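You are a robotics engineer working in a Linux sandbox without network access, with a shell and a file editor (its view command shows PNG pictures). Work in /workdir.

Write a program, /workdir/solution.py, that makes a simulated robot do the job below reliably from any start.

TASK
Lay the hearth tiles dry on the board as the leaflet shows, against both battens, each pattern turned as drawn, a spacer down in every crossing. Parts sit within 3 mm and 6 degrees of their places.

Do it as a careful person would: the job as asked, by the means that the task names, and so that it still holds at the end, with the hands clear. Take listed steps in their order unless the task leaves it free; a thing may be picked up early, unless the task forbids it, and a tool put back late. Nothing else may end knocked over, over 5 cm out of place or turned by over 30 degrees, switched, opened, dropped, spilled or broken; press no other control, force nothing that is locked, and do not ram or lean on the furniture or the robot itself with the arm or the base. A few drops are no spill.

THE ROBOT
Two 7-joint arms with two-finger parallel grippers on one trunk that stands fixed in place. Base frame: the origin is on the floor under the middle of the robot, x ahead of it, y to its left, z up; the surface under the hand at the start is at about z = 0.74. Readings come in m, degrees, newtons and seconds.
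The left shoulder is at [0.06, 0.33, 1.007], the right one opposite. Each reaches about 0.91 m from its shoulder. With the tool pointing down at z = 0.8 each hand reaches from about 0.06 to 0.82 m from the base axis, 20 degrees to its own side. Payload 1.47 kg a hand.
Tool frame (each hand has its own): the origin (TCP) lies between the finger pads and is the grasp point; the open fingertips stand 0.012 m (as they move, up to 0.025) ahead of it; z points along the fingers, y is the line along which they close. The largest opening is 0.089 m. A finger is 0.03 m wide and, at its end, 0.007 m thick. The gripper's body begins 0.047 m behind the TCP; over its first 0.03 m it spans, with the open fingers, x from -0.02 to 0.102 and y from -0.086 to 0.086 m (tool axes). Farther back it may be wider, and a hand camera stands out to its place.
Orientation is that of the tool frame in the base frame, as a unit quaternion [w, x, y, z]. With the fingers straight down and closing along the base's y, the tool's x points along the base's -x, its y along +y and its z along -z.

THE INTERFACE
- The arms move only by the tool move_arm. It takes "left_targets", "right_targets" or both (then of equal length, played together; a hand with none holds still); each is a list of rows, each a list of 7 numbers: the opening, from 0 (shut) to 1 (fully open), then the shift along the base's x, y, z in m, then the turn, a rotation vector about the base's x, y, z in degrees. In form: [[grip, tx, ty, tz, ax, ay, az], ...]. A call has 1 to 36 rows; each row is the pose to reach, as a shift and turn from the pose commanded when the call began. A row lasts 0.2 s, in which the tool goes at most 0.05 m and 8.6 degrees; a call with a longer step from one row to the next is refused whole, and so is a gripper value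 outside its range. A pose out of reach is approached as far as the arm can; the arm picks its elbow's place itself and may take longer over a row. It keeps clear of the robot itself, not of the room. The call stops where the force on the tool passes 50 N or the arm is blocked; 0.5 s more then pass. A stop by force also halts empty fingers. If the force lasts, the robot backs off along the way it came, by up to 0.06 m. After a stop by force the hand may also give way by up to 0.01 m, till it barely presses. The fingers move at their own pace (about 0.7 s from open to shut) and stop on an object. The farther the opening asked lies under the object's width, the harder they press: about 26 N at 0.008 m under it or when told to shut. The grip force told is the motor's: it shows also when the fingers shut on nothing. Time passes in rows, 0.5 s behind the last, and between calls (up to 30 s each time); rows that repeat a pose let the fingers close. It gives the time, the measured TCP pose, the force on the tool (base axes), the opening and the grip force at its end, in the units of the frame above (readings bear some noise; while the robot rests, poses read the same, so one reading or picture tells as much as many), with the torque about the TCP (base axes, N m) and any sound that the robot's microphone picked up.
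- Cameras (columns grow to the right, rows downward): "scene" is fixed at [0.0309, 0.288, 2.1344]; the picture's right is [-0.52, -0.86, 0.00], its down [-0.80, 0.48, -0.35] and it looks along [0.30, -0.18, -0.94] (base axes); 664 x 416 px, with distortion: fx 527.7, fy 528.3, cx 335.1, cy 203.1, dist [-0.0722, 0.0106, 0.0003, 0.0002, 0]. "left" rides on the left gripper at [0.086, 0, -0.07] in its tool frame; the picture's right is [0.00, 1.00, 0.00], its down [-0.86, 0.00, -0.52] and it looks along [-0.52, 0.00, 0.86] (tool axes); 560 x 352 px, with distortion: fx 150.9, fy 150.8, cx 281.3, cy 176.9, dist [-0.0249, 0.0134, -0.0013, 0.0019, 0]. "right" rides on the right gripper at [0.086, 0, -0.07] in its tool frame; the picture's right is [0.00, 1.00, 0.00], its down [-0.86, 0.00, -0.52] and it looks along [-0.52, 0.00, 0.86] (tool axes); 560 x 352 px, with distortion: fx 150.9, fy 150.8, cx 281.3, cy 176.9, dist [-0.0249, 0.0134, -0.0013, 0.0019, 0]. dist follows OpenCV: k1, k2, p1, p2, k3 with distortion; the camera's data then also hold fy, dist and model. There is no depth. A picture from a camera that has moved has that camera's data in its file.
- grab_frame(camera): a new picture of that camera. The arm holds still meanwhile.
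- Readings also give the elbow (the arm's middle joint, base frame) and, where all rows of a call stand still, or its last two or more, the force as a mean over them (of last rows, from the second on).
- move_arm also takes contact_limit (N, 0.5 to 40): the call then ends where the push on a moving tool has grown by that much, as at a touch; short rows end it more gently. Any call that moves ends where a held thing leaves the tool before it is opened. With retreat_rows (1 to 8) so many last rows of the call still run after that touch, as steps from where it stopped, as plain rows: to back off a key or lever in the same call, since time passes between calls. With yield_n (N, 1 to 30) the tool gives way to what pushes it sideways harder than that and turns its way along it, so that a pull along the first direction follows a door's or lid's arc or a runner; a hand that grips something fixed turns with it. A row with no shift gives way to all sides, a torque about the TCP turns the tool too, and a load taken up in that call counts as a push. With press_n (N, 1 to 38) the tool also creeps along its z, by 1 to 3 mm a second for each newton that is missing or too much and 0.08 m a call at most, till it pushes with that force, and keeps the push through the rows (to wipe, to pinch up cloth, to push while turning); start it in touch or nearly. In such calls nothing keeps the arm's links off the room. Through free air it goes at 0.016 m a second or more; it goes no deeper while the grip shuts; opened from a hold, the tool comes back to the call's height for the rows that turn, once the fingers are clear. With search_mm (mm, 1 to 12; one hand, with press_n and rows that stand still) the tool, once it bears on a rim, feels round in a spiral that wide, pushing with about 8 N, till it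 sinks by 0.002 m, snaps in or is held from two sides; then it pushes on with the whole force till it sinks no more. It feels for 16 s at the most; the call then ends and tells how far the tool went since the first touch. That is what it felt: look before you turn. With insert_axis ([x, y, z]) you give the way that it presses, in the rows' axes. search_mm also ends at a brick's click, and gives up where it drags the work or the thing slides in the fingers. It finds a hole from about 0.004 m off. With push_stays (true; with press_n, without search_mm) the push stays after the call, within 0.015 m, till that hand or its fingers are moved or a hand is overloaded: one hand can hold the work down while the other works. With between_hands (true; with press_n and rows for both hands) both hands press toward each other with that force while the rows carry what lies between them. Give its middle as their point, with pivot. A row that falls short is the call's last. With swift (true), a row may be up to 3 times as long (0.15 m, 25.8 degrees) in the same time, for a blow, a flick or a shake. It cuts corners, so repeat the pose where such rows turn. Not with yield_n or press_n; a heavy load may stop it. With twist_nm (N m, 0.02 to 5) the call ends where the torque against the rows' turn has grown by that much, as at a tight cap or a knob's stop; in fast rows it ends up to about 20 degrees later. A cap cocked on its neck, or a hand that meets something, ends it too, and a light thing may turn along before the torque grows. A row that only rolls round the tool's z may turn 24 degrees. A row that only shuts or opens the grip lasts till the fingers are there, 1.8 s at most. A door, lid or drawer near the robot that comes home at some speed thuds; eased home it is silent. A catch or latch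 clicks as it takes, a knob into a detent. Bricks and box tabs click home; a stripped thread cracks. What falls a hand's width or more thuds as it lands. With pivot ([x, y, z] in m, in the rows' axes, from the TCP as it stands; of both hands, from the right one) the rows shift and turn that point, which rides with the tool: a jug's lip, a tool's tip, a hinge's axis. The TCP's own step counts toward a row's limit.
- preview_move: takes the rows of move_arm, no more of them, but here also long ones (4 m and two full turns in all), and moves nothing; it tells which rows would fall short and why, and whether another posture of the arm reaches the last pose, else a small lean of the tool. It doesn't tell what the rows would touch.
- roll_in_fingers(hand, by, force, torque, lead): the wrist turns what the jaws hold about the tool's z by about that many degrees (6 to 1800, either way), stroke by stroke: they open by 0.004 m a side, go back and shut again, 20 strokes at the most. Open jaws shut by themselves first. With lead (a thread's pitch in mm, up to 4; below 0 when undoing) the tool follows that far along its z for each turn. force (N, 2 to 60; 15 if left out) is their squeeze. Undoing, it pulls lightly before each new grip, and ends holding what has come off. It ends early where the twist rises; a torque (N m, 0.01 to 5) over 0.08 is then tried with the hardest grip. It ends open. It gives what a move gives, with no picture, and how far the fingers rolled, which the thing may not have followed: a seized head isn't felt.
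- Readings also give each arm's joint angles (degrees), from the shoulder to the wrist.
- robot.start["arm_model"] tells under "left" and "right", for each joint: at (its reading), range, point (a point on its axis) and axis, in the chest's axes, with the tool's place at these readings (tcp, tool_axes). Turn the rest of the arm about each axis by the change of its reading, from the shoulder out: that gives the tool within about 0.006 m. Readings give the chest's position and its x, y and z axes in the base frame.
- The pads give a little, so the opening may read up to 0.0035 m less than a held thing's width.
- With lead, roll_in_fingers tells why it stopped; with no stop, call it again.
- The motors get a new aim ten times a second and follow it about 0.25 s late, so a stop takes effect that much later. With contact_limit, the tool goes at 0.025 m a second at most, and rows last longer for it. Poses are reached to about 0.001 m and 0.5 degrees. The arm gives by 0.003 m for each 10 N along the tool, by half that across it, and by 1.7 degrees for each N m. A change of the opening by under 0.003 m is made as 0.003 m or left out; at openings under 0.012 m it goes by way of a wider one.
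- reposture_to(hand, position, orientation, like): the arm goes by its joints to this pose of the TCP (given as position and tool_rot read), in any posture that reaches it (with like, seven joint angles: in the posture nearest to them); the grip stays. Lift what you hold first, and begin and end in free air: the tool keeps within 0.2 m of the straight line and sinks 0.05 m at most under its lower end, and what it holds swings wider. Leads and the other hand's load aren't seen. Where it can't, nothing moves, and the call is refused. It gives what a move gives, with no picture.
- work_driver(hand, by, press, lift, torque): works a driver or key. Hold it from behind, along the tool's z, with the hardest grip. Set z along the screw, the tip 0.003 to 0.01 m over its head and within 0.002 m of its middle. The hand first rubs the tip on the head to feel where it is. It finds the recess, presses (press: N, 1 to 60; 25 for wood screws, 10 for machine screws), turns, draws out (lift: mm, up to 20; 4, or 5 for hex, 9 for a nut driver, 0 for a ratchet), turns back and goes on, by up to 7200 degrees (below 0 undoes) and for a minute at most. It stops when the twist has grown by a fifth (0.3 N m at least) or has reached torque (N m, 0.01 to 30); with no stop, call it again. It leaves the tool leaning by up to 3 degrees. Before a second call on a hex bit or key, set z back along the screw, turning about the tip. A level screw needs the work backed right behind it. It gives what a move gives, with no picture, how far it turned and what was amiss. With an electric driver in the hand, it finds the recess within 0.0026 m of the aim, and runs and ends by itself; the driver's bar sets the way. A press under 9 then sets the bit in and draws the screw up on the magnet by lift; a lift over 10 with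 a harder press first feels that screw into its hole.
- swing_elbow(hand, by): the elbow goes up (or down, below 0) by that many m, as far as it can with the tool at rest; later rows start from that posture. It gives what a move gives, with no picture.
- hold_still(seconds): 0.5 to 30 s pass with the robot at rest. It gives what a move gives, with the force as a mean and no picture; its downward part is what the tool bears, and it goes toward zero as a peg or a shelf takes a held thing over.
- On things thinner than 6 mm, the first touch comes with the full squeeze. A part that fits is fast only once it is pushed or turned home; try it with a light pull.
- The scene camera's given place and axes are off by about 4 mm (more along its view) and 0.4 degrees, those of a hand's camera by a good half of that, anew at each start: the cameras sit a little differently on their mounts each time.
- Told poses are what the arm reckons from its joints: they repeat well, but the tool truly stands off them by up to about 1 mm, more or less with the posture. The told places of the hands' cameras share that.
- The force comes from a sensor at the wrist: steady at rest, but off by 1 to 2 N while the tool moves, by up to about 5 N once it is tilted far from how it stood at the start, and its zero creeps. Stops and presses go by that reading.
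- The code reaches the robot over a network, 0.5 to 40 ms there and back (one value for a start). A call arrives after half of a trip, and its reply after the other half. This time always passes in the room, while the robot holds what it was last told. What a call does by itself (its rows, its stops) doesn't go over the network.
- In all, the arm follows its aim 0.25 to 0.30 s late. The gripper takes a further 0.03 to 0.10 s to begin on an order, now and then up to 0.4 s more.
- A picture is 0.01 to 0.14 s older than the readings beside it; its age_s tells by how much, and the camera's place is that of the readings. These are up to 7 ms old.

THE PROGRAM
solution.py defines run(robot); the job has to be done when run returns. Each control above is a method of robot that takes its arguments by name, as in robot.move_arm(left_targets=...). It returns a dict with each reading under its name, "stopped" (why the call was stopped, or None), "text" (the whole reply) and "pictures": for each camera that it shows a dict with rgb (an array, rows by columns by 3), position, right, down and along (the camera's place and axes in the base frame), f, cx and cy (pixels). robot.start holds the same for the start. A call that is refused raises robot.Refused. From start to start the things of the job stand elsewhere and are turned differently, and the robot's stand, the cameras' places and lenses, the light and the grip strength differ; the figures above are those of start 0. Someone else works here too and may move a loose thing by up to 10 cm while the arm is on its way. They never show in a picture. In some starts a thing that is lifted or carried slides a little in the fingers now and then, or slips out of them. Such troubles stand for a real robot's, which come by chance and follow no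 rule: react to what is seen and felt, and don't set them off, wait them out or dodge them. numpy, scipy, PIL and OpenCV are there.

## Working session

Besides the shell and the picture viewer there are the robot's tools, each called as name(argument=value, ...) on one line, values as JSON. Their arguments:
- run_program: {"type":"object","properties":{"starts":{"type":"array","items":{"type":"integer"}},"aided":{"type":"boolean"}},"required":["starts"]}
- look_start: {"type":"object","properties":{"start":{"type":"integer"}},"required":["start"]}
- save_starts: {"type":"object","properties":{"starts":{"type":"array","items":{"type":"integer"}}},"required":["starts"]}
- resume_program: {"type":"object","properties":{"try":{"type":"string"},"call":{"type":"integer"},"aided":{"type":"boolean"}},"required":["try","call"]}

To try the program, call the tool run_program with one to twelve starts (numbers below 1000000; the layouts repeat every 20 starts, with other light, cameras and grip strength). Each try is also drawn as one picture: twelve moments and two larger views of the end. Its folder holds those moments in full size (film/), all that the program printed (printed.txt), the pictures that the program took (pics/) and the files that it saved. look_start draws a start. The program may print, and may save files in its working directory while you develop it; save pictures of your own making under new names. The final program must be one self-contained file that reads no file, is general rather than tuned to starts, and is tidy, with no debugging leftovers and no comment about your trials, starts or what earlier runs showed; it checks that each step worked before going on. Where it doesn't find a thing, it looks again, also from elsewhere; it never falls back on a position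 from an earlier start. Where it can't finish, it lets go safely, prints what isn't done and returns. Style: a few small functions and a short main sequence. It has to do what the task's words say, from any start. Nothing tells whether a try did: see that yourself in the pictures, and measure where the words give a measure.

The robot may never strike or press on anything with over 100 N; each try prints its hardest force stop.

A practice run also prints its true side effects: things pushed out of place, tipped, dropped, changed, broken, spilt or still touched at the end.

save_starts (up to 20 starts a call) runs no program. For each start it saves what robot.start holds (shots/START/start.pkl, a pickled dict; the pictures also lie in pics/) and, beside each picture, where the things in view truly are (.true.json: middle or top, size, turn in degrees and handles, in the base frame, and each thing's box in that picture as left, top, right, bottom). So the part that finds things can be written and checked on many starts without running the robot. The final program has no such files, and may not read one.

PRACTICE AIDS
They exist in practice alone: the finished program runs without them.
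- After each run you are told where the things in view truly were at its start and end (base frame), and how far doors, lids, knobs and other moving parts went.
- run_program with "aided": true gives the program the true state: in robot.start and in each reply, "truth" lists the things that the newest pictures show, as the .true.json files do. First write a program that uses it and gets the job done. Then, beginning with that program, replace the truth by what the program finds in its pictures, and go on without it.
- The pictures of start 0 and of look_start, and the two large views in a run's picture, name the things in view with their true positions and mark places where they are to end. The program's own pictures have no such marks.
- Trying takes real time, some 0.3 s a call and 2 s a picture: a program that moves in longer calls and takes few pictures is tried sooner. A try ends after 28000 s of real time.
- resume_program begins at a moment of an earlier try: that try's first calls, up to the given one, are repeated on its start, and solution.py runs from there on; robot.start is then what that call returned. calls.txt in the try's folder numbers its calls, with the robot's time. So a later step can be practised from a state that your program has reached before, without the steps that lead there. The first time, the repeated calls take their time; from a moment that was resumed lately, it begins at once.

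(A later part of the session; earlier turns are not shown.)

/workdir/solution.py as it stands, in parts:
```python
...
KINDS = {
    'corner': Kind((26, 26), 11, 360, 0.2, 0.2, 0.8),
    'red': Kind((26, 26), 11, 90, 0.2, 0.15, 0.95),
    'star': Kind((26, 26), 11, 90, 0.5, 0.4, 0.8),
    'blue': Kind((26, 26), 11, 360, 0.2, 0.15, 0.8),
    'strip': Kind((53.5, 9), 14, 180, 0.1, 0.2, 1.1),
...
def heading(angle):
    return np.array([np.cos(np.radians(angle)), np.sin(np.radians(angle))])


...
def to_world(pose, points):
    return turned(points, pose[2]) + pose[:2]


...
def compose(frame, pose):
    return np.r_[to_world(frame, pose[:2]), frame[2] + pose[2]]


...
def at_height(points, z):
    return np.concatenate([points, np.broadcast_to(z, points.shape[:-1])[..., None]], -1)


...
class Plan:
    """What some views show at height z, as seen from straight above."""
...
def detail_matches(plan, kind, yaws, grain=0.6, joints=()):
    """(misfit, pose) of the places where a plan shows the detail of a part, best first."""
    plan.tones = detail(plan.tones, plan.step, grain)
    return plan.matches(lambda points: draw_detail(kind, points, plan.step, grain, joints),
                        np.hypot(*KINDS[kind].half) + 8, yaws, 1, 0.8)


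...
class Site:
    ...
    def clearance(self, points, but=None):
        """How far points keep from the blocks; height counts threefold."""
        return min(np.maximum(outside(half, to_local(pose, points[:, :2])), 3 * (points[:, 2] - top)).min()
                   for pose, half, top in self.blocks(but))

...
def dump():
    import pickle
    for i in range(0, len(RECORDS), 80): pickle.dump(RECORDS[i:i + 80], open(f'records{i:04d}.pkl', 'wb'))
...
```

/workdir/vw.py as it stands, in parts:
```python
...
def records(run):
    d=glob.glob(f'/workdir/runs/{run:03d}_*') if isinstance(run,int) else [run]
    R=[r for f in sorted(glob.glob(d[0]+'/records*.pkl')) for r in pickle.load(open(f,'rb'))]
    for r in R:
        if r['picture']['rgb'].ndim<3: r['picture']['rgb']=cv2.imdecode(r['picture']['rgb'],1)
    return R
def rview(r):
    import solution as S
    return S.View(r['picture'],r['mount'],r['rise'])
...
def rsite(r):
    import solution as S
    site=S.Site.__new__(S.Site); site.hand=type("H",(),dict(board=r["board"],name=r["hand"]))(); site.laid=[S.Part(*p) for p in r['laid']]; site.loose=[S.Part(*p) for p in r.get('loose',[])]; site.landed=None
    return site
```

View /workdir/view/x.png

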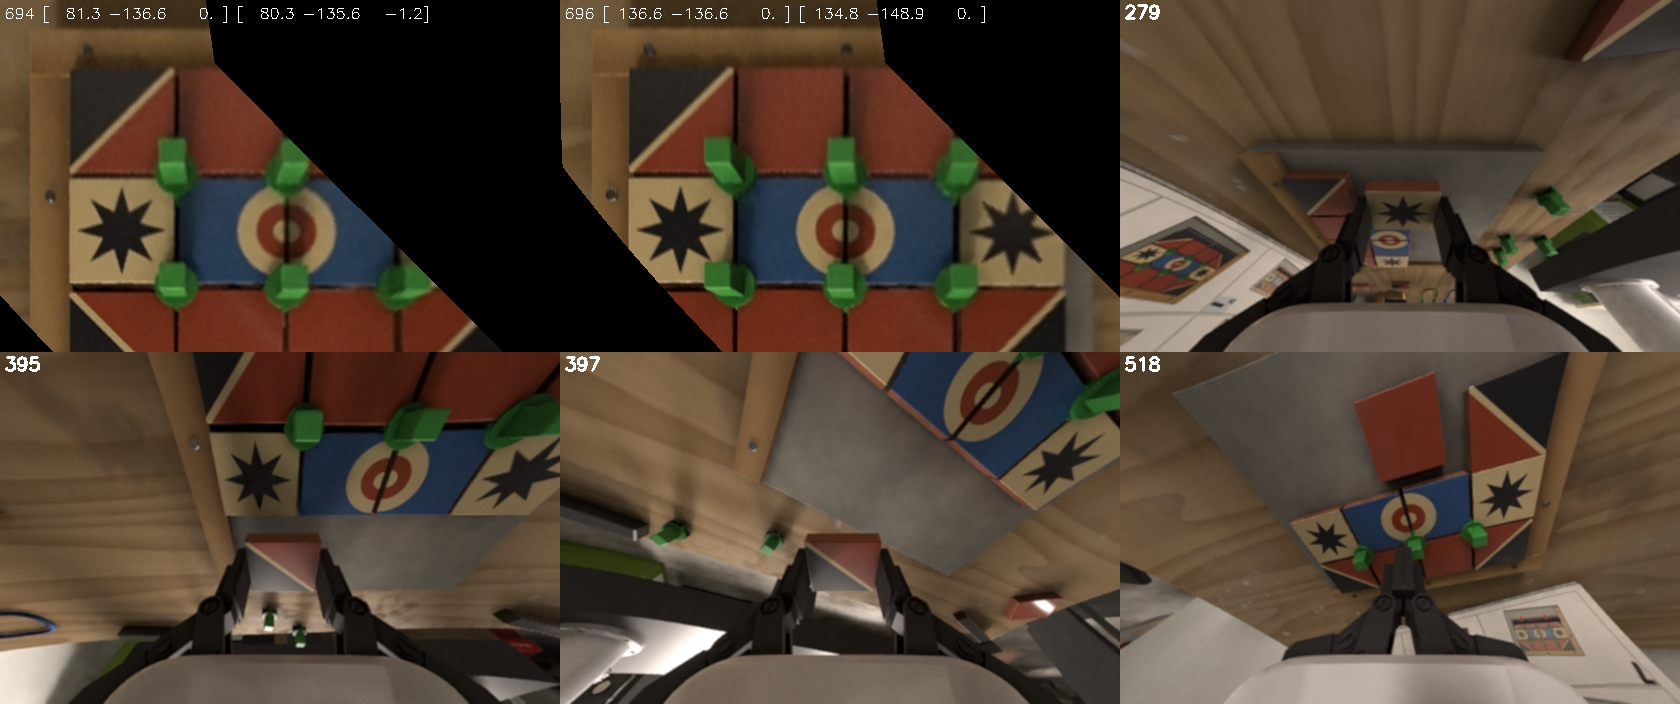

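```bash
cd /workdir; grep "gauge\|survey" runs/041_start57/log.txt | cut -c1-90; cat > t30.py <<'EOF'
from vw import *
import solution as S
from multiprocessing import Pool
def one(d):
    out=[]
    for r in records(d):
        if r['label']!='landed' or r['kind'] in ('strip',): continue
        site=rsite(r); site.hands=[]; v=rview(r); kind=r['kind']
        world=S.compose(r['board'],r['pose']); base=S.SEAT if kind=='spacer' else S.SLAB
        plan=S.Plan([v],world[:2]-62,world[:2]+62,base+S.KINDS[kind].height,0.6)
        joints=[side for side in range(0,360,90) if kind!='spacer' and site.clearance(S.at_height(S.to_world(world,[S.heading(side)*43]),S.SLAB+3))<4]
        M=[(m,np.linalg.norm(p[:2]-world[:2])) for m,p in S.detail_matches(plan,kind,world[2]+np.arange(-12,12.1,1.2),joints=joints)]
        M=[m for m in M if m[1]<20]
        out.append((d[-11:],r['call'],kind,len(r['laid']),M[:3]))
    return out
if __name__=='__main__':
    cv2.setNumThreads(1)
    O=sum(Pool(os.cpu_count()).map(one,sorted(glob.glob('runs/03[68]_*')+glob.glob('runs/041_*'))),[])
    pickle.dump(O,open('t30.pkl','wb'))
    print(len(O))
    for k in ('corner','red','star','blue','spacer'):
        K=[o for o in O if o[2]==k]; print(k,len(K),'none',sum(not o[4] for o in K),'best pct',np.percentile([o[4][0][0] for o in K if o[4]],[50,95,100]).round(2))
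    C=sorted([o for o in O if len(o[4])>1],key=lambda o:o[4][1][0]-o[4][0][0])
    for o in C[:22]: print(*o[:4],np.round(o[4],2).tolist())
    print('far'); 
    for o in O:
        if o[4] and o[4][0][1]>5: print(*o[:4],np.round(o[4],2).tolist())
EOF
nproc; time OMP_NUM_THREADS=1 python t30.py
```

```text
[15] survey [703.    91.64 265.35] {'corner': 4, 'red': 4, 'star': 2, 'blue': 2, 'strip': 
[39] gauge left 1.00 [-2.61  0.67 -2.88  0.16 -0.23  0.12] 0.09
[65] gauge right -0.50 [-0.88 -0.55  2.6   0.01 -0.02 -0.02] 0.22
[87] survey [701.89  90.54 265.38] {'corner': 4, 'red': 4, 'star': 2, 'blue': 2, 'strip': 
2
1198
corner 315 none 0 best pct [0.18 0.33 0.41]
red 323 none 0 best pct [0.37 0.57 0.63]
star 162 none 0 best pct [0.11 0.22 0.25]
blue 167 none 0 best pct [0.21 0.4  0.42]
spacer 231 none 0 best pct [0.48 0.55 0.59]
041_start55 710 red 20 [[0.61, 1.89], [0.61, 11.71], [0.63, 18.87]]
041_start55 703 red 20 [[0.61, 2.72], [0.62, 11.81], [0.64, 18.93]]
038_start45 685 red 20 [[0.61, 0.82], [0.62, 11.03], [0.78, 13.61]]
036_start22 643 red 20 [[0.63, 0.45], [0.64, 8.64], [0.67, 19.45]]
041_start55 696 red 20 [[0.61, 12.4], [0.64, 1.89], [0.64, 19.52]]
036_start22 645 red 20 [[0.61, 1.61], [0.64, 11.63], [0.68, 18.85]]
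038_start45 687 red 20 [[0.62, 0.28], [0.65, 13.4], [0.65, 10.4]]
041_start57 910 red 20 [[0.62, 0.45], [0.66, 12.84]]
041_start71 657 red 20 [[0.6, 1.08], [0.64, 12.21], [0.66, 19.4]]
041_start54 672 red 20 [[0.57, 1.41], [0.62, 14.0], [0.78, 4.6]]
038_start46 641 red 20 [[0.56, 1.28], [0.61, 13.58], [0.79, 13.01]]
041_start57 912 red 20 [[0.59, 0.45], [0.64, 12.24]]
041_start55 692 corner 20 [[0.41, 0.28], [0.46, 10.9], [0.53, 11.18]]
038_start49 667 red 20 [[0.59, 1.02], [0.64, 11.63], [0.67, 18.85]]
041_start54 674 red 20 [[0.54, 1.61], [0.6, 13.47], [0.73, 4.67]]
041_start57 730 corner 15 [[0.34, 5.2], [0.4, 9.13]]
038_start40 654 red 20 [[0.51, 1.02], [0.57, 11.6]]
038_start46 644 red 20 [[0.56, 0.82], [0.62, 13.44], [0.8, 16.06]]
041_start71 659 red 20 [[0.57, 0.57], [0.64, 9.21], [0.64, 12.21]]
036_start39 394 red 9 [[0.48, 0.28], [0.55, 8.6], [0.73, 11.21]]
041_start54 670 corner 20 [[0.36, 1.61], [0.43, 12.59], [0.47, 9.48]]
041_start55 694 red 20 [[0.62, 1.41], [0.69, 13.5], [0.8, 8.06]]
far
041_start55 696 red 20 [[0.61, 12.4], [0.64, 1.89], [0.64, 19.52]]
041_start57 588 red 12 [[0.36, 5.19], [0.66, 11.64], [0.71, 14.71]]
041_start57 730 corner 15 [[0.34, 5.2], [0.4, 9.13]]
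real	4m51.264s
user	9m5.748s
sys	0m1.602s
```

```bash
cd /workdir && ls && wc -l src/*.py && cat src/a_head.py src/b_vision.py
```

```text
__pycache__
build.sh
cal.pkl
ed.py
final.py
geo.py
lg.sh
lint.py
mkbench.py
mos.py
pics
plib.py
probe1.py
probe2.py
probe3.py
probe4.py
probe5.py
runs
shots
solution.py
src
src_v1
src_v2
src_v3
src_v4
src_v5
start0
t1.py
t10.py
t11.py
t12.py
t13.py
t14.py
t15.py
t16.py
t17.py
t18.py
t19.py
t2.py
t20.py
t21.py
t22.py
t23.py
t24.py
t25.py
t26.py
t27.py
t28.py
t29.py
t3.py
t30.pkl
t30.py
t4.py
t5.py
t6.py
t7.py
t8.py
t9.py
tv1.py
tv2.py
tv3.py
tv4.py
tv5.py
tv6.py
tv7.py
tv8.py
tv9.py
view
vw.py
  117 src/a_head.py
  404 src/b_vision.py
  180 src/c_hand.py
  286 src/d_job.py
  583 src/e_steps.py
   38 src/hand0.py
   55 src/x_bench.py
   22 src/x_cal.py
   38 src/x_drag.py
   25 src/x_drop.py
   26 src/x_search.py
    5 src/x_survey.py
   71 src/z_debug.py
 1850 total
"""Lay the hearth tiles, spacers and border strips on the layout board.

Lengths are in mm and angles in degrees. A pose is (x, y, yaw). The board's frame has its
origin in the inner corner of the battens, x along the long batten and y toward it.
"""
from collections import Counter, namedtuple
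from contextlib import suppress

import cv2
import numpy as np
from scipy import ndimage, optimize
from scipy.spatial import ConvexHull
from scipy.spatial.transform import Rotation

TABLE, SLAB, BATTEN = 740.0, 752.0, 760.0
BOARD_MIDDLE, BOARD_HALF = np.array([108.0, -92.0]), np.array([130.0, 116.0])
# The table, the slab and the two battens, each as its pose, half sizes and top.
GROUND_BLOCKS = [((0, 0, 0), (2000, 2000), TABLE), ((108, -92, 0), BOARD_HALF, SLAB),
                 ((108, 12, 0), (130, 12), BATTEN), ((-11, -92, 0), (11, 116), BATTEN)]
JOINT = 3.3

# shade is the weight of brightness in matching a kind; worst and stray are the misfits that still
# count as one, flat on the table and anywhere else.
Kind = namedtuple('Kind', 'half height symmetry shade worst stray')
KINDS = {
    'corner': Kind((26, 26), 11, 360, 0.2, 0.2, 0.8),
    'red': Kind((26, 26), 11, 90, 0.2, 0.15, 0.95),
    'star': Kind((26, 26), 11, 90, 0.5, 0.4, 0.8),
    'blue': Kind((26, 26), 11, 360, 0.2, 0.15, 0.8),
    'strip': Kind((53.5, 9), 14, 180, 0.1, 0.2, 1.1),
    'spacer': Kind((11, 11), 26, 90, 0.5, 0.25, 0.4),
}
KNOB = (6, 6)
SEAT = SLAB + 2.4  # the foot of a spacer whose disc rests on the tiles

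# base is the height of the middle of a part's underside, tilt a rotation vector about x and y.
Part = namedtuple('Part', 'kind pose base tilt', defaults=[TABLE, (0.0, 0.0)])

# Log colour ratios (red/green, green/blue) and log brightness, less those of the table's wood.
RED, BLACK, BLUE = (0.52, 0.0, -0.3), (-0.14, -0.28, -0.85), (-0.49, -0.62, -0.2)
BEIGE, GREEN, DARK_GREEN = (-0.055, 0.0, 0.4), (-0.83, 0.45, -0.1), (-0.83, 0.45, -0.75)
WOOD, PINE = (0.0, 0.0, 0.0), (0.065, 0.105)
GREY, SHADOW = (-0.15, -0.2, -0.6), (-0.1, -0.15, -1.2)  # the slab in a part's shade, and a joint
WOOD_OVER_WHITE = (0.145, 0.245, -0.5)  # the table's wood against the gripper's white body


class Trouble(Exception):
    """A step did not work as planned."""


class Blocked(Trouble):
    """A hand met something on its way."""


# ---------------------------------------------------------------- geometry

def heading(angle):
    return np.array([np.cos(np.radians(angle)), np.sin(np.radians(angle))])


def wrap(angle, period=360):
    return (angle + period / 2) % period - period / 2


def turned(points, angle):
    c, s = heading(angle)
    return np.asarray(points, float) @ np.array([[c, s], [-s, c]])


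def to_world(pose, points):
    return turned(points, pose[2]) + pose[:2]


def to_local(pose, points):
    return turned(np.asarray(points, float) - pose[:2], -pose[2])


def compose(frame, pose):
    return np.r_[to_world(frame, pose[:2]), frame[2] + pose[2]]


def relative(frame, pose):
    return np.r_[to_local(frame, pose[:2]), wrap(pose[2] - frame[2])]


def at_height(points, z):
    return np.concatenate([points, np.broadcast_to(z, points.shape[:-1])[..., None]], -1)


def mesh(xs, ys):
    return np.stack(np.meshgrid(xs, ys, indexing='ij'), -1).astype(float)


def tilting(tilt):
    return cv2.Rodrigues(np.radians([*tilt, 0.0]))[0]


def on_part(part, points, z):
    """Points of a part's own frame, that high over its underside, in the base frame."""
    return at_height(turned(points, part.pose[2]), z) @ tilting(part.tilt).T + (*part.pose[:2], part.base)


def outside(half, points):
    """How far points lie outside a centred rectangle; below 0 within."""
    over = abs(points) - half
    return np.linalg.norm(np.maximum(over, 0), axis=-1) + np.minimum(over.max(-1), 0)


def resting(kind, pose, blocks):
    """The part at that pose as it comes to rest on blocks, each given as its pose, half sizes and top."""
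    grid = mesh(*(np.linspace(-half, half, int(half)) for half in KINDS[kind].half)).reshape(-1, 2)
    points = to_world(pose, grid)
    ground = np.max([(abs(to_local(at, points)) < np.subtract(half, 1)).all(1) * top for at, half, top in blocks], 0)
    facets = ConvexHull(np.r_[at_height(points - pose[:2], ground), np.zeros((1, 3))]).equations
    x, y, z, offset = min(facets[facets[:, 2] > 0.05], key=lambda facet: -facet[3] / facet[2])
    slope = np.degrees(np.arctan2(np.hypot(x, y), z)).round(1)
    return Part(kind, pose, -offset / z, slope * heading(np.degrees(np.arctan2(x, -y))))

# ---------------------------------------------------------------- pictures

class View:
    """A hand camera's picture; mount is the camera's shift and turn from its told place."""

    def __init__(self, picture, mount, rise=0.0):
        self.picture, self.rise = picture, rise
        self.rgb = picture['rgb'].astype('f4')
        self.focal = np.array([picture['f'], picture.get('fy', picture['f'])])
        self.centre = np.array([picture['cx'], picture['cy']])
        logs = np.log(cv2.GaussianBlur(self.rgb, (0, 0), 0.6) + 6)
        tones = np.dstack([-np.diff(logs), logs.mean(2)])
        wood = np.median(tones[305:345, 200:360], (0, 1)) + WOOD_OVER_WHITE
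        alike = np.linalg.norm((tones - wood)[..., :2], axis=-1) < 0.1
        self.tones = tones - (np.median(tones[alike], 0) if alike.any() else wood.astype('f4'))
        self.remount(mount)

    def remount(self, mount):
        told = np.array([self.picture[name] for name in ('right', 'down', 'along')], float)
        self.eye = 1000 * np.array(self.picture['position']) - (0, 0, self.rise) + mount[:3] @ told
        self.axes = Rotation.from_rotvec(mount[3:], degrees=True).as_matrix() @ told

    def pixels(self, points):
        """Where points show, and whether they do so clear of the gripper."""
        ray = (points - self.eye) @ self.axes.T
        x, y = np.moveaxis(ray[..., :2] / np.maximum(ray[..., 2:], 1), -1, 0)
        k1, k2, p1, p2, k3 = self.picture['dist']
        r2 = np.minimum(x * x + y * y, 6)
        bulge = 1 + r2 * (k1 + r2 * (k2 + r2 * k3))
        bent = np.stack([x * bulge + 2 * p1 * x * y + p2 * (r2 + 2 * x * x),
                         y * bulge + 2 * p2 * x * y + p1 * (r2 + 2 * y * y)], -1) * self.focal
        uv, size = bent + self.centre, np.array(self.rgb.shape[1::-1])
        clear = bent[..., 1] < 9 + 0.8 * np.maximum(0, abs(bent[..., 0]) - 85)
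        return uv.clip(0, size), clear & ((uv > 1) & (uv < size - 2)).all(-1) & (r2 < 6)

    def sample(self, image, points):
        uv, seen = self.pixels(points)
        return cv2.remap(image, uv.astype('f4'), None, cv2.INTER_LINEAR), seen

    def on_plane(self, uv, z):
        """The points at height z that these pixels show."""
        flat = cv2.undistortPointsIter(((uv - self.centre) / self.focal)[:, None], np.eye(3),
                                       np.array(self.picture['dist'], float), None, None,
                                       (cv2.TERM_CRITERIA_COUNT, 20, 0))[:, 0]
        ray = at_height(flat, 1.0) @ self.axes
        return self.eye[:2] + ray[:, :2] * ((z - self.eye[2]) / ray[:, 2])[:, None]


class Plan:
    """What some views show at height z, as seen from straight above."""

    def __init__(self, views, low, high, z, step=2.0):
        self.step = step
        self.xy = mesh(np.arange(low[0], high[0], step), np.arange(low[1], high[1], step))
        points = at_height(self.xy, z)
        total, weights = 0, 0
        for view in views:
            tones, seen = view.sample(view.tones, points)
            weight = seen * (200 / np.linalg.norm(points - view.eye, axis=-1)) ** 12
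            total, weights = total + tones * weight[..., None], weights + weight
        self.seen = weights > 0
        self.tones = (total / np.maximum(weights, 1e-30)[..., None]).astype('f4')

    def misfit(self, tones, mask, shade):
        """For each place, 1 less its correlation with a drawing; shade weighs the brightness."""
        def correlate(image, kernel):
            return cv2.filter2D(image, -1, kernel.astype('f4'), borderType=cv2.BORDER_CONSTANT)
        scale = np.array([1, 1, shade], 'f4')
        image, tones = self.tones * scale, tones * scale * mask[..., None]
        tones[mask, 2] -= tones[mask, 2].mean()
        power = correlate((image ** 2).sum(2), mask) - correlate(image[..., 2], mask) ** 2 / mask.sum()
        shared = sum(correlate(image[..., i], tones[..., i]) for i in range(3))
        own = (tones ** 2).sum()
        return 1 - shared / np.sqrt(own * np.maximum(power, 0.4 * own))

    def matches(self, draw, radius, yaws, shade, worst):
        """(misfit, pose) of the places where draw(points) fits, best first."""
        span = np.arange(-(radius // self.step), radius // self.step + 1) * self.step
        misfits = np.array([self.misfit(*draw(turned(mesh(span, span), -yaw)), shade) for yaw in yaws])
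        best = misfits.min(0)
        peaks = (best == ndimage.minimum_filter(best, 9)) & (best < worst)
        found = [(best[i, j], np.r_[self.xy[i, j], yaws[misfits[:, i, j].argmin()]])
                 for i, j in np.argwhere(peaks)]
        return sorted(found, key=lambda match: match[0])


def draw_part(kind, points, ground=WOOD):
    """A part's tones over its ground's at points of its own frame, and the mask of it with a rim."""
    x, y = np.moveaxis(points, -1, 0)
    radius, ring = np.hypot(x, y), np.hypot(x - 26, y)
    ray = abs(wrap(np.degrees(np.arctan2(y, x)), 45))
    layers = {
        'corner': [(True, RED), (y > x, BLACK), (abs(y - x) < 2.8, BEIGE)],
        'red': [(True, RED)],
        'star': [(True, BEIGE), (radius < 22 / (1 + ray / 15.6), BLACK)],
        'blue': [(True, BLUE), (ring < 23, BEIGE), (ring < 13.5, RED), (ring < 5.5, BEIGE)],
        'strip': [(True, BLACK)],
        'spacer': [(True, DARK_GREEN), (outside(KNOB, points) <= 0, GREEN)],
    }[kind]
    gap = radius - 10.5 if kind == 'spacer' else outside(KINDS[kind].half, points)
    tones = np.zeros(x.shape + (3,))
    for region, tone in layers:
        tones[region & (gap <= 0)] = np.subtract(tone, ground)
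    return tones, gap < (7 if ground == WOOD else 2.5)


def detail(tones, step, grain=0.6):
    """The lines and edges in tones that are sampled at that step, without the broad shading."""
    tones = tones.astype('f4')
    return cv2.GaussianBlur(tones, (0, 0), grain / step) - cv2.GaussianBlur(tones, (0, 0), (grain + 2.9) / step)


def draw_detail(kind, points, step, grain=0.6, joints=()):
    """The detail of a part and its mask; joints are the headings of its sides that have a dark joint."""
    tones, mask = draw_part(kind, points, GREY)
    for side in joints:
        tones[points @ heading(side) > KINDS[kind].half[side // 90 % 2]] = np.subtract(SHADOW, GREY)
    return detail(tones, step, grain), mask


def detail_matches(plan, kind, yaws, grain=0.6, joints=()):
    """(misfit, pose) of the places where a plan shows the detail of a part, best first."""
    plan.tones = detail(plan.tones, plan.step, grain)
    return plan.matches(lambda points: draw_detail(kind, points, plan.step, grain, joints),
                        np.hypot(*KINDS[kind].half) + 8, yaws, 1, 0.8)


def draw_crossing(points, step):
    """The detail of the dark joints between four tiles, and its mask."""
    across, along = abs(points).min(-1), abs(points).max(-1)
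    joints = ((JOINT / 2 - across) / step + 0.5).clip(0, 1)
    return detail(joints[..., None] * (0, 0, -1), step), (across < 5) & (along < 22)


def foreign(tones):
    """Whether tones are neither the table's wood nor the battens' pine."""
    chroma = tones[..., :2]
    return (np.linalg.norm(chroma, axis=-1) > 0.14) & (np.linalg.norm(chroma - PINE, axis=-1) > 0.14)


def board_marks(tones):
    """Tones reduced to what shows the board, bare or tiled: the battens' pine, and all that is no wood."""
    pine = (tones[..., :2] @ PINE / np.dot(PINE, PINE)).clip(0, 1) * ~foreign(tones)
    return np.dstack([0.4 * pine, 0 * pine, foreign(tones)]).astype('f4')


def draw_board(points):
    """The board's marks at points about its middle, and the mask of it with a rim of table."""
    gap = outside(BOARD_HALF, points)
    x, y = np.moveaxis(points + BOARD_MIDDLE, -1, 0)
    slab = (gap <= 0) & (x > 0) & (y < 0)
    return np.dstack([0.4 * (gap <= 0) * ~slab, 0 * gap, slab]), gap < 14


def face_misfit(views, kind, step, grain):
    """A function that tells how badly the views show the lines and colours of a part's upper face, 0 at best."""
    grid = mesh(*(np.arange(-half - 9, half + 9.1, step) for half in KINDS[kind].half))
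    lines, mask = draw_detail(kind, grid, step, grain)
    lines, inner = lines[mask], outside(KINDS[kind].half, grid) < -2.5
    colours, own = draw_part(kind, grid)[0][inner], (lines ** 2).sum()
    keenness = (4, 4, 0.7) if kind == 'strip' else (1, 1, 0.5)  # only its tint tells a strip from a shadow

    def misfit(part):
        points, likeness, discord = on_part(part, grid, KINDS[kind].height), [], []
        for view in views:
            tones, seen = view.sample(view.tones, points)
            shown = detail(tones, step, grain)[mask] * seen[mask, None]
            likeness.append((shown * lines).sum() / np.sqrt(own * max((shown ** 2).sum(), 0.4 * own)))
            off = np.linalg.norm((cv2.blur(tones, (3, 3))[inner] - colours) * keenness, axis=1)
            discord.append(np.interp(off, (0.25, 0.5), (0, 1)).mean())
        return 1 - np.mean(likeness) + min(discord)  # glare spoils the colours in some views
    return misfit


def best_near(misfit, changed, size, stride):
    """The best fitting changed(by), with by of that size sought from 0 on in steps of stride at first."""
    options = {'initial_simplex': stride * np.eye(size + 1, size, -1), 'xatol': 0.1, 'fatol': 1e-3, 'maxfev': 60 * size}
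    best = optimize.minimize(lambda by: misfit(changed(by)), np.zeros(size), method='Nelder-Mead', options=options)
    return changed(best.x)


def face_lies(views, kind, middle, blocks):
    """(misfit, part) for the parts of a kind that rest on the blocks near middle; the last view is from above."""
    def moved(part, by):
        return resting(kind, part.pose + by * (1, 1, 60 / shape.half[0]), blocks)

    coarse, fine = face_misfit(views, kind, 1.5, 1.5), face_misfit(views, kind, 0.8, 0.6)
    shape, hints, lies = KINDS[kind], [], []
    for base in (TABLE, SLAB, SLAB + 11):
        plan = Plan(views[-1:], middle - 140, middle + 140, base + shape.height, 1.5)
        matches = detail_matches(plan, kind, np.arange(0, shape.symmetry, 3 if kind == 'strip' else 5), 1.5)
        hints += [resting(kind, pose, blocks) for _, pose in matches if np.linalg.norm(pose[:2] - middle) < 90]
    hints.sort(key=coarse)
    while hints and len(lies) < 5:
        part = min((moved(hints[0], np.array([x, y, 0])) for x in range(-6, 7, 3) for y in range(-6, 7, 3)), key=coarse)
        for misfit, stride in ((coarse, 2), (fine, 0.8)):
            part = best_near(misfit, lambda by: moved(part, by), 3, stride)
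        lies.append((fine(part), part))
        hints = [hint for hint in hints[1:] if np.linalg.norm(hint.pose[:2] - part.pose[:2]) > 6]
    return sorted(lies, key=lambda lie: lie[0])


def lying(kind, middle, yaw, tilt):
    """The part that has its middle at that point."""
    foot = middle - tilting(tilt)[:, 2] * KINDS[kind].height / 2
    return Part(kind, np.r_[foot[:2], yaw], foot[2], tilt)


def middle_of(part):
    return on_part(part, np.zeros(2), KINDS[part.kind].height / 2)


def spacer_pieces():
    """The corners of a spacer's knob, disc and two blades."""
    square, ring = mesh((-1, 1), (-1, 1)).reshape(-1, 2), 11 * heading(np.arange(0, 360, 22.5)).T
    return [np.r_[at_height(outline, low), at_height(outline, high)] for outline, low, high in (
        (square * KNOB, 11, 26), (ring, 8.6, 11), (square * (11, 1), 0, 8.6), (square * (1, 11), 0, 8.6))]


def silhouette(view, spacers, corner, size):
    """Where these spacers show in a part of a view that is enlarged threefold."""
    canvas = np.zeros(size[::-1], 'u1')
    for part in spacers:
        for piece in SPACER_PIECES:
            uv = view.pixels(on_part(part, piece[:, :2], piece[:, 2]))[0]
            cv2.fillConvexPoly(canvas, cv2.convexHull((16 * (3 * (uv - corner) + 1)).astype('i4')), 1, shift=4)
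    return canvas


def greenness(view, known):
    """How green a view's pixels are, from 0 to 1; 0.5 where a known spacer hides what lies behind."""
    green = ((view.tones[..., 1] - view.tones[..., 0] - 0.3) / 0.5).clip(0, 1)
    hidden = cv2.dilate(silhouette(view, known, 0, 3 * np.array(green.shape[::-1]))[1::3, 1::3], np.ones((5, 5)))
    return np.where(hidden & (green > 0), 0.5, green).astype('f4'), hidden


def spacer_lies(views, middle, known):
    """(misfit, part) for a spacer near middle that is none of the known ones, however it lies."""
    greens = [greenness(view, known) for view in views]
    flat = mesh(*(np.arange(value - 90, value + 90, 2) for value in middle))
    grid = np.concatenate([at_height(flat, z) for z in np.arange(TABLE + 4, TABLE + 44, 2)])
    shared = sum(np.multiply(*view.sample(green * (1 - 0.5 * hidden), grid))
                 for view, (green, hidden) in zip(views, greens))
    shared = ndimage.gaussian_filter(shared.reshape(-1, *flat.shape[:2]) ** 2, 2.5)
    centre, windows = grid.reshape(-1, 3)[shared.argmax()], []
    for view, (green, hidden) in zip(views, greens):
        corner = (view.pixels(centre)[0].astype(int) - 25).clip(0, np.array(green.shape[::-1]) - 50)
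        window = np.s_[corner[1]:corner[1] + 50, corner[0]:corner[0] + 50]
        windows.append((view, corner, *(cv2.resize(image[window], None, fx=3, fy=3) for image in (green, 1 - hidden))))

    def misfit(part):
        likeness = 0
        for view, corner, green, free in windows:
            shape = silhouette(view, [part], corner, (150, 150))
            likeness += 2 * (shape * green * free).sum() / ((shape * free).sum() + (green * free).sum() + 300)
        return 1 - likeness / len(windows)

    def improved(part, stride):
        return best_near(misfit, lambda by: lying('spacer', middle_of(part) + by[:3], part.pose[2] + 7 * by[5],
                                                  part.tilt + 7 * by[3:5]), 6, stride)

    lies = [lying('spacer', centre, yaw, (tilt, 0.0)) for yaw, tilt in ((0, 0.0), (30, 0.0), (60, 0.0), (0, 179.0))]
    lies += [lying('spacer', centre, way, 108 * heading(way)) for way in range(0, 360, 30)]
    lies = [improved(improved(part, 3), 1.5) for part in sorted(lies, key=misfit)[:6]]
    return sorted(((misfit(part), part) for part in lies), key=lambda lie: lie[0])


SPACER_PIECES = spacer_pieces()


# ---------------------------------------------------------------- edges

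Trace = namedtuple('Trace', 'outline uv weights seen')


def edge(start, end, z, pitch):
    """Rows (x, y, z, normal x, normal y) along an edge; the normal points to its right."""
    start, end = np.array(start, float), np.array(end, float)
    length = np.linalg.norm(end - start)
    count = max(1, round(length / pitch))
    points = start + np.outer((np.arange(count) + 0.5) / count, end - start)
    return np.c_[at_height(points, z), np.tile(turned((end - start) / length, -90), (count, 1))]


def box_outline(half, pose, base, top, eye):
    """A box's outline as seen from eye: the foot of a side that faces it, else that side's top."""
    rows = []
    for quarter in range(4):
        out, across = half[quarter % 2], half[1 - quarter % 2]
        ends = turned([(out, 1 - across), (out, across - 1)], 90 * quarter)
        facing = to_local(pose, eye[:2]) @ heading(90 * quarter) > out
        rows.append(edge(*ends, base if facing else top, min(across / 1.5, 7)))
    return np.vstack(rows)


def board_outline():
    (left, near), (right, far) = BOARD_MIDDLE - BOARD_HALF, BOARD_MIDDLE + BOARD_HALF
    return np.vstack([edge((3, near), (right - 3, near), SLAB, 8),
                      edge((right, near + 3), (right, -3), SLAB, 8),
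                      edge((right - 3, far), (left + 3, far), BATTEN, 8),
                      edge((left, far - 3), (left, near + 3), BATTEN, 8)])


def edge_profiles(view, outline, pose, span):
    """The strength of the picture's edges across each row of an outline, at the offsets in span."""
    points, normals = to_world(pose, outline[:, :2]), turned(outline[:, 3:], pose[2])
    grid = (points[:, None, None] + normals[:, None, None] * span[:, None, None]
            + turned(normals, 90)[:, None, None] * np.linspace(-2.5, 2.5, 5)[:, None])
    grid = at_height(grid, outline[:, 2, None, None]).reshape(len(outline), -1, 3)
    colours, seen = view.sample(view.rgb, grid)
    colours = colours.reshape(len(outline), len(span), -1, 3).mean(2)
    slope = ndimage.gaussian_filter1d(colours, 0.5 / (span[1] - span[0]), axis=1, order=1)
    return np.linalg.norm(slope, axis=-1), seen.all(1)


def lever(outline):
    """How far each row of an outline moves across itself for each unit of (x, y, yaw)."""
    arm = turned(outline[:, :2], 90) * np.pi / 180
    return np.c_[outline[:, 3:], (arm * outline[:, 3:]).sum(1)]


def snap(view, outline, pose, shift, turn):
    """The pose within that shift and turn at which an outline lies on the strongest edges."""
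    arms = lever(outline)
    reach = np.max(shift) + turn * abs(arms[:, 2]).max() + 1
    span = np.arange(-reach, reach, 0.25)
    strength, seen = edge_profiles(view, outline, pose, span)
    strength = np.sqrt(strength)
    shifts = [np.arange(-most, most + 0.1, 0.5) for most in np.broadcast_to(shift, 2)]
    tries = np.stack(np.meshgrid(*shifts, np.linspace(-turn, turn, 21)), -1).reshape(-1, 3)
    score = -1e-3 * np.linalg.norm(tries, axis=1)
    for arm, row in zip(arms[seen], strength[seen]):
        score += np.interp(tries @ arm, span, row)
    return compose(pose, tries[score.argmax()])


def trace(view, outline, pose, reach):
    """The pixel of the edge within reach of each row of an outline; its weight is 0 if none."""
    span = np.arange(-reach, reach + 0.1, 0.15)
    strength, seen = edge_profiles(view, outline, pose, span)
    peak = (strength * np.exp(-(span / reach) ** 2)).argmax(1).clip(2, len(span) - 3)
    window = peak[:, None] + np.arange(-2, 3)
    curve = np.polyfit(span[:5] - span[2], np.take_along_axis(strength, window, 1).T, 2)
    vertex = -curve[1] / np.minimum(2 * curve[0], -1e-6)
    found = seen & (abs(vertex) < 0.6) & (curve[2] > 0.25)
    offset = np.where(found, span[peak] + vertex, 0)[:, None]
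    points = at_height(to_world(pose, outline[:, :2] + outline[:, 3:] * offset), outline[:, 2])
    uv = view.pixels(points)[0]
    aside = view.pixels(points + at_height(turned(outline[:, 3:], pose[2]), 0.0))[0]
    return Trace(outline, uv, found * np.minimum(np.linalg.norm(aside - uv, axis=1), 1.0), seen)


def gaps(view, traced, pose, swell=0.0):
    """How far the traced edges lie off the outline at this pose, weighted."""
    rows = traced.outline
    points = to_local(pose, view.on_plane(traced.uv, rows[:, 2]))
    return (((points - rows[:, :2]) * rows[:, 3:]).sum(1) - swell) * traced.weights


def support(traced, errors):
    """The share of an outline's visible rows that have an edge where they should."""
    return ((traced.weights > 0) & (abs(errors) < 0.5)).sum() / max(traced.seen.sum(), 8)


def fit(view, outline, pose, shift, turn):
    """The pose near this one at which an outline shows, and its support."""
    pose = snap(view, outline, pose, shift, turn)
    traced = trace(view, outline, pose, 2.4)
    best = optimize.least_squares(
        lambda d: np.r_[gaps(view, traced, pose + d[:3], d[3]), d * [0.1, 0.1, 0.1, 1.0]],
        np.zeros(4), loss='soft_l1', f_scale=0.2)
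    return pose + best.x[:3], support(traced, best.fun[:-4])


def slab_shows(view, rows, board):
    """Whether each open side of the slab that is in view has grey within and wood without."""
    points = to_world(board, rows[:, None, :2] + rows[:, None, 3:] * np.array([[-4], [4]]))
    points = at_height(points, SLAB)
    tones, seen = view.sample(view.tones, points)
    steps = (tones[:, 0, :2] - tones[:, 1, :2]) @ GREY[:2] / np.dot(GREY[:2], GREY[:2])
    sharp = seen.all(1) & (np.linalg.norm(np.diff(view.pixels(points)[0], axis=1)[:, 0], axis=1) > 3)
    sides = [steps[sharp & (rows[:, 3:] @ heading(angle) > 0.5)] for angle in (0, 270)]
    return all(np.median(side) > 0.2 for side in sides if len(side) > 5)


def calibrate(views, poses):
    """The camera's mount at which its views agree best on a rosette tile seen at these poses, and what gap is left."""
    def errors(guess):
        for view in views:
            view.remount(guess[:6])
        return [gaps(view, traced, np.r_[guess[6:], pose[2]]) for view, traced, pose in zip(views, traces, poses)]

    poses = [compose(pose, (26, 0, 0)) for pose in poses]
    traces = [trace(view, ROSETTE, fit(view, ROSETTE, pose, 3, 0)[0], 2.4) for view, pose in zip(views, poses)]
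    guess = optimize.least_squares(lambda g: np.concatenate(errors(g) + [g[:3] / 10, g[3:6]]),
                                   np.r_[np.zeros(6), poses[0][:2]], loss='soft_l1', f_scale=0.3).x
    log('  residuals', [round(float(np.sqrt((e ** 2).mean())), 2) for e in errors(guess)])
    return guess[:6], max(np.median(abs(error)) for error in errors(guess))


BOARD_OUTLINE = board_outline()
ROSETTE = np.array([(*radius * heading(way), TABLE + 11, *heading(way))
                    for radius, count in ((13.5, 9), (23, 15)) for way in np.linspace(105, 255, count)])
```

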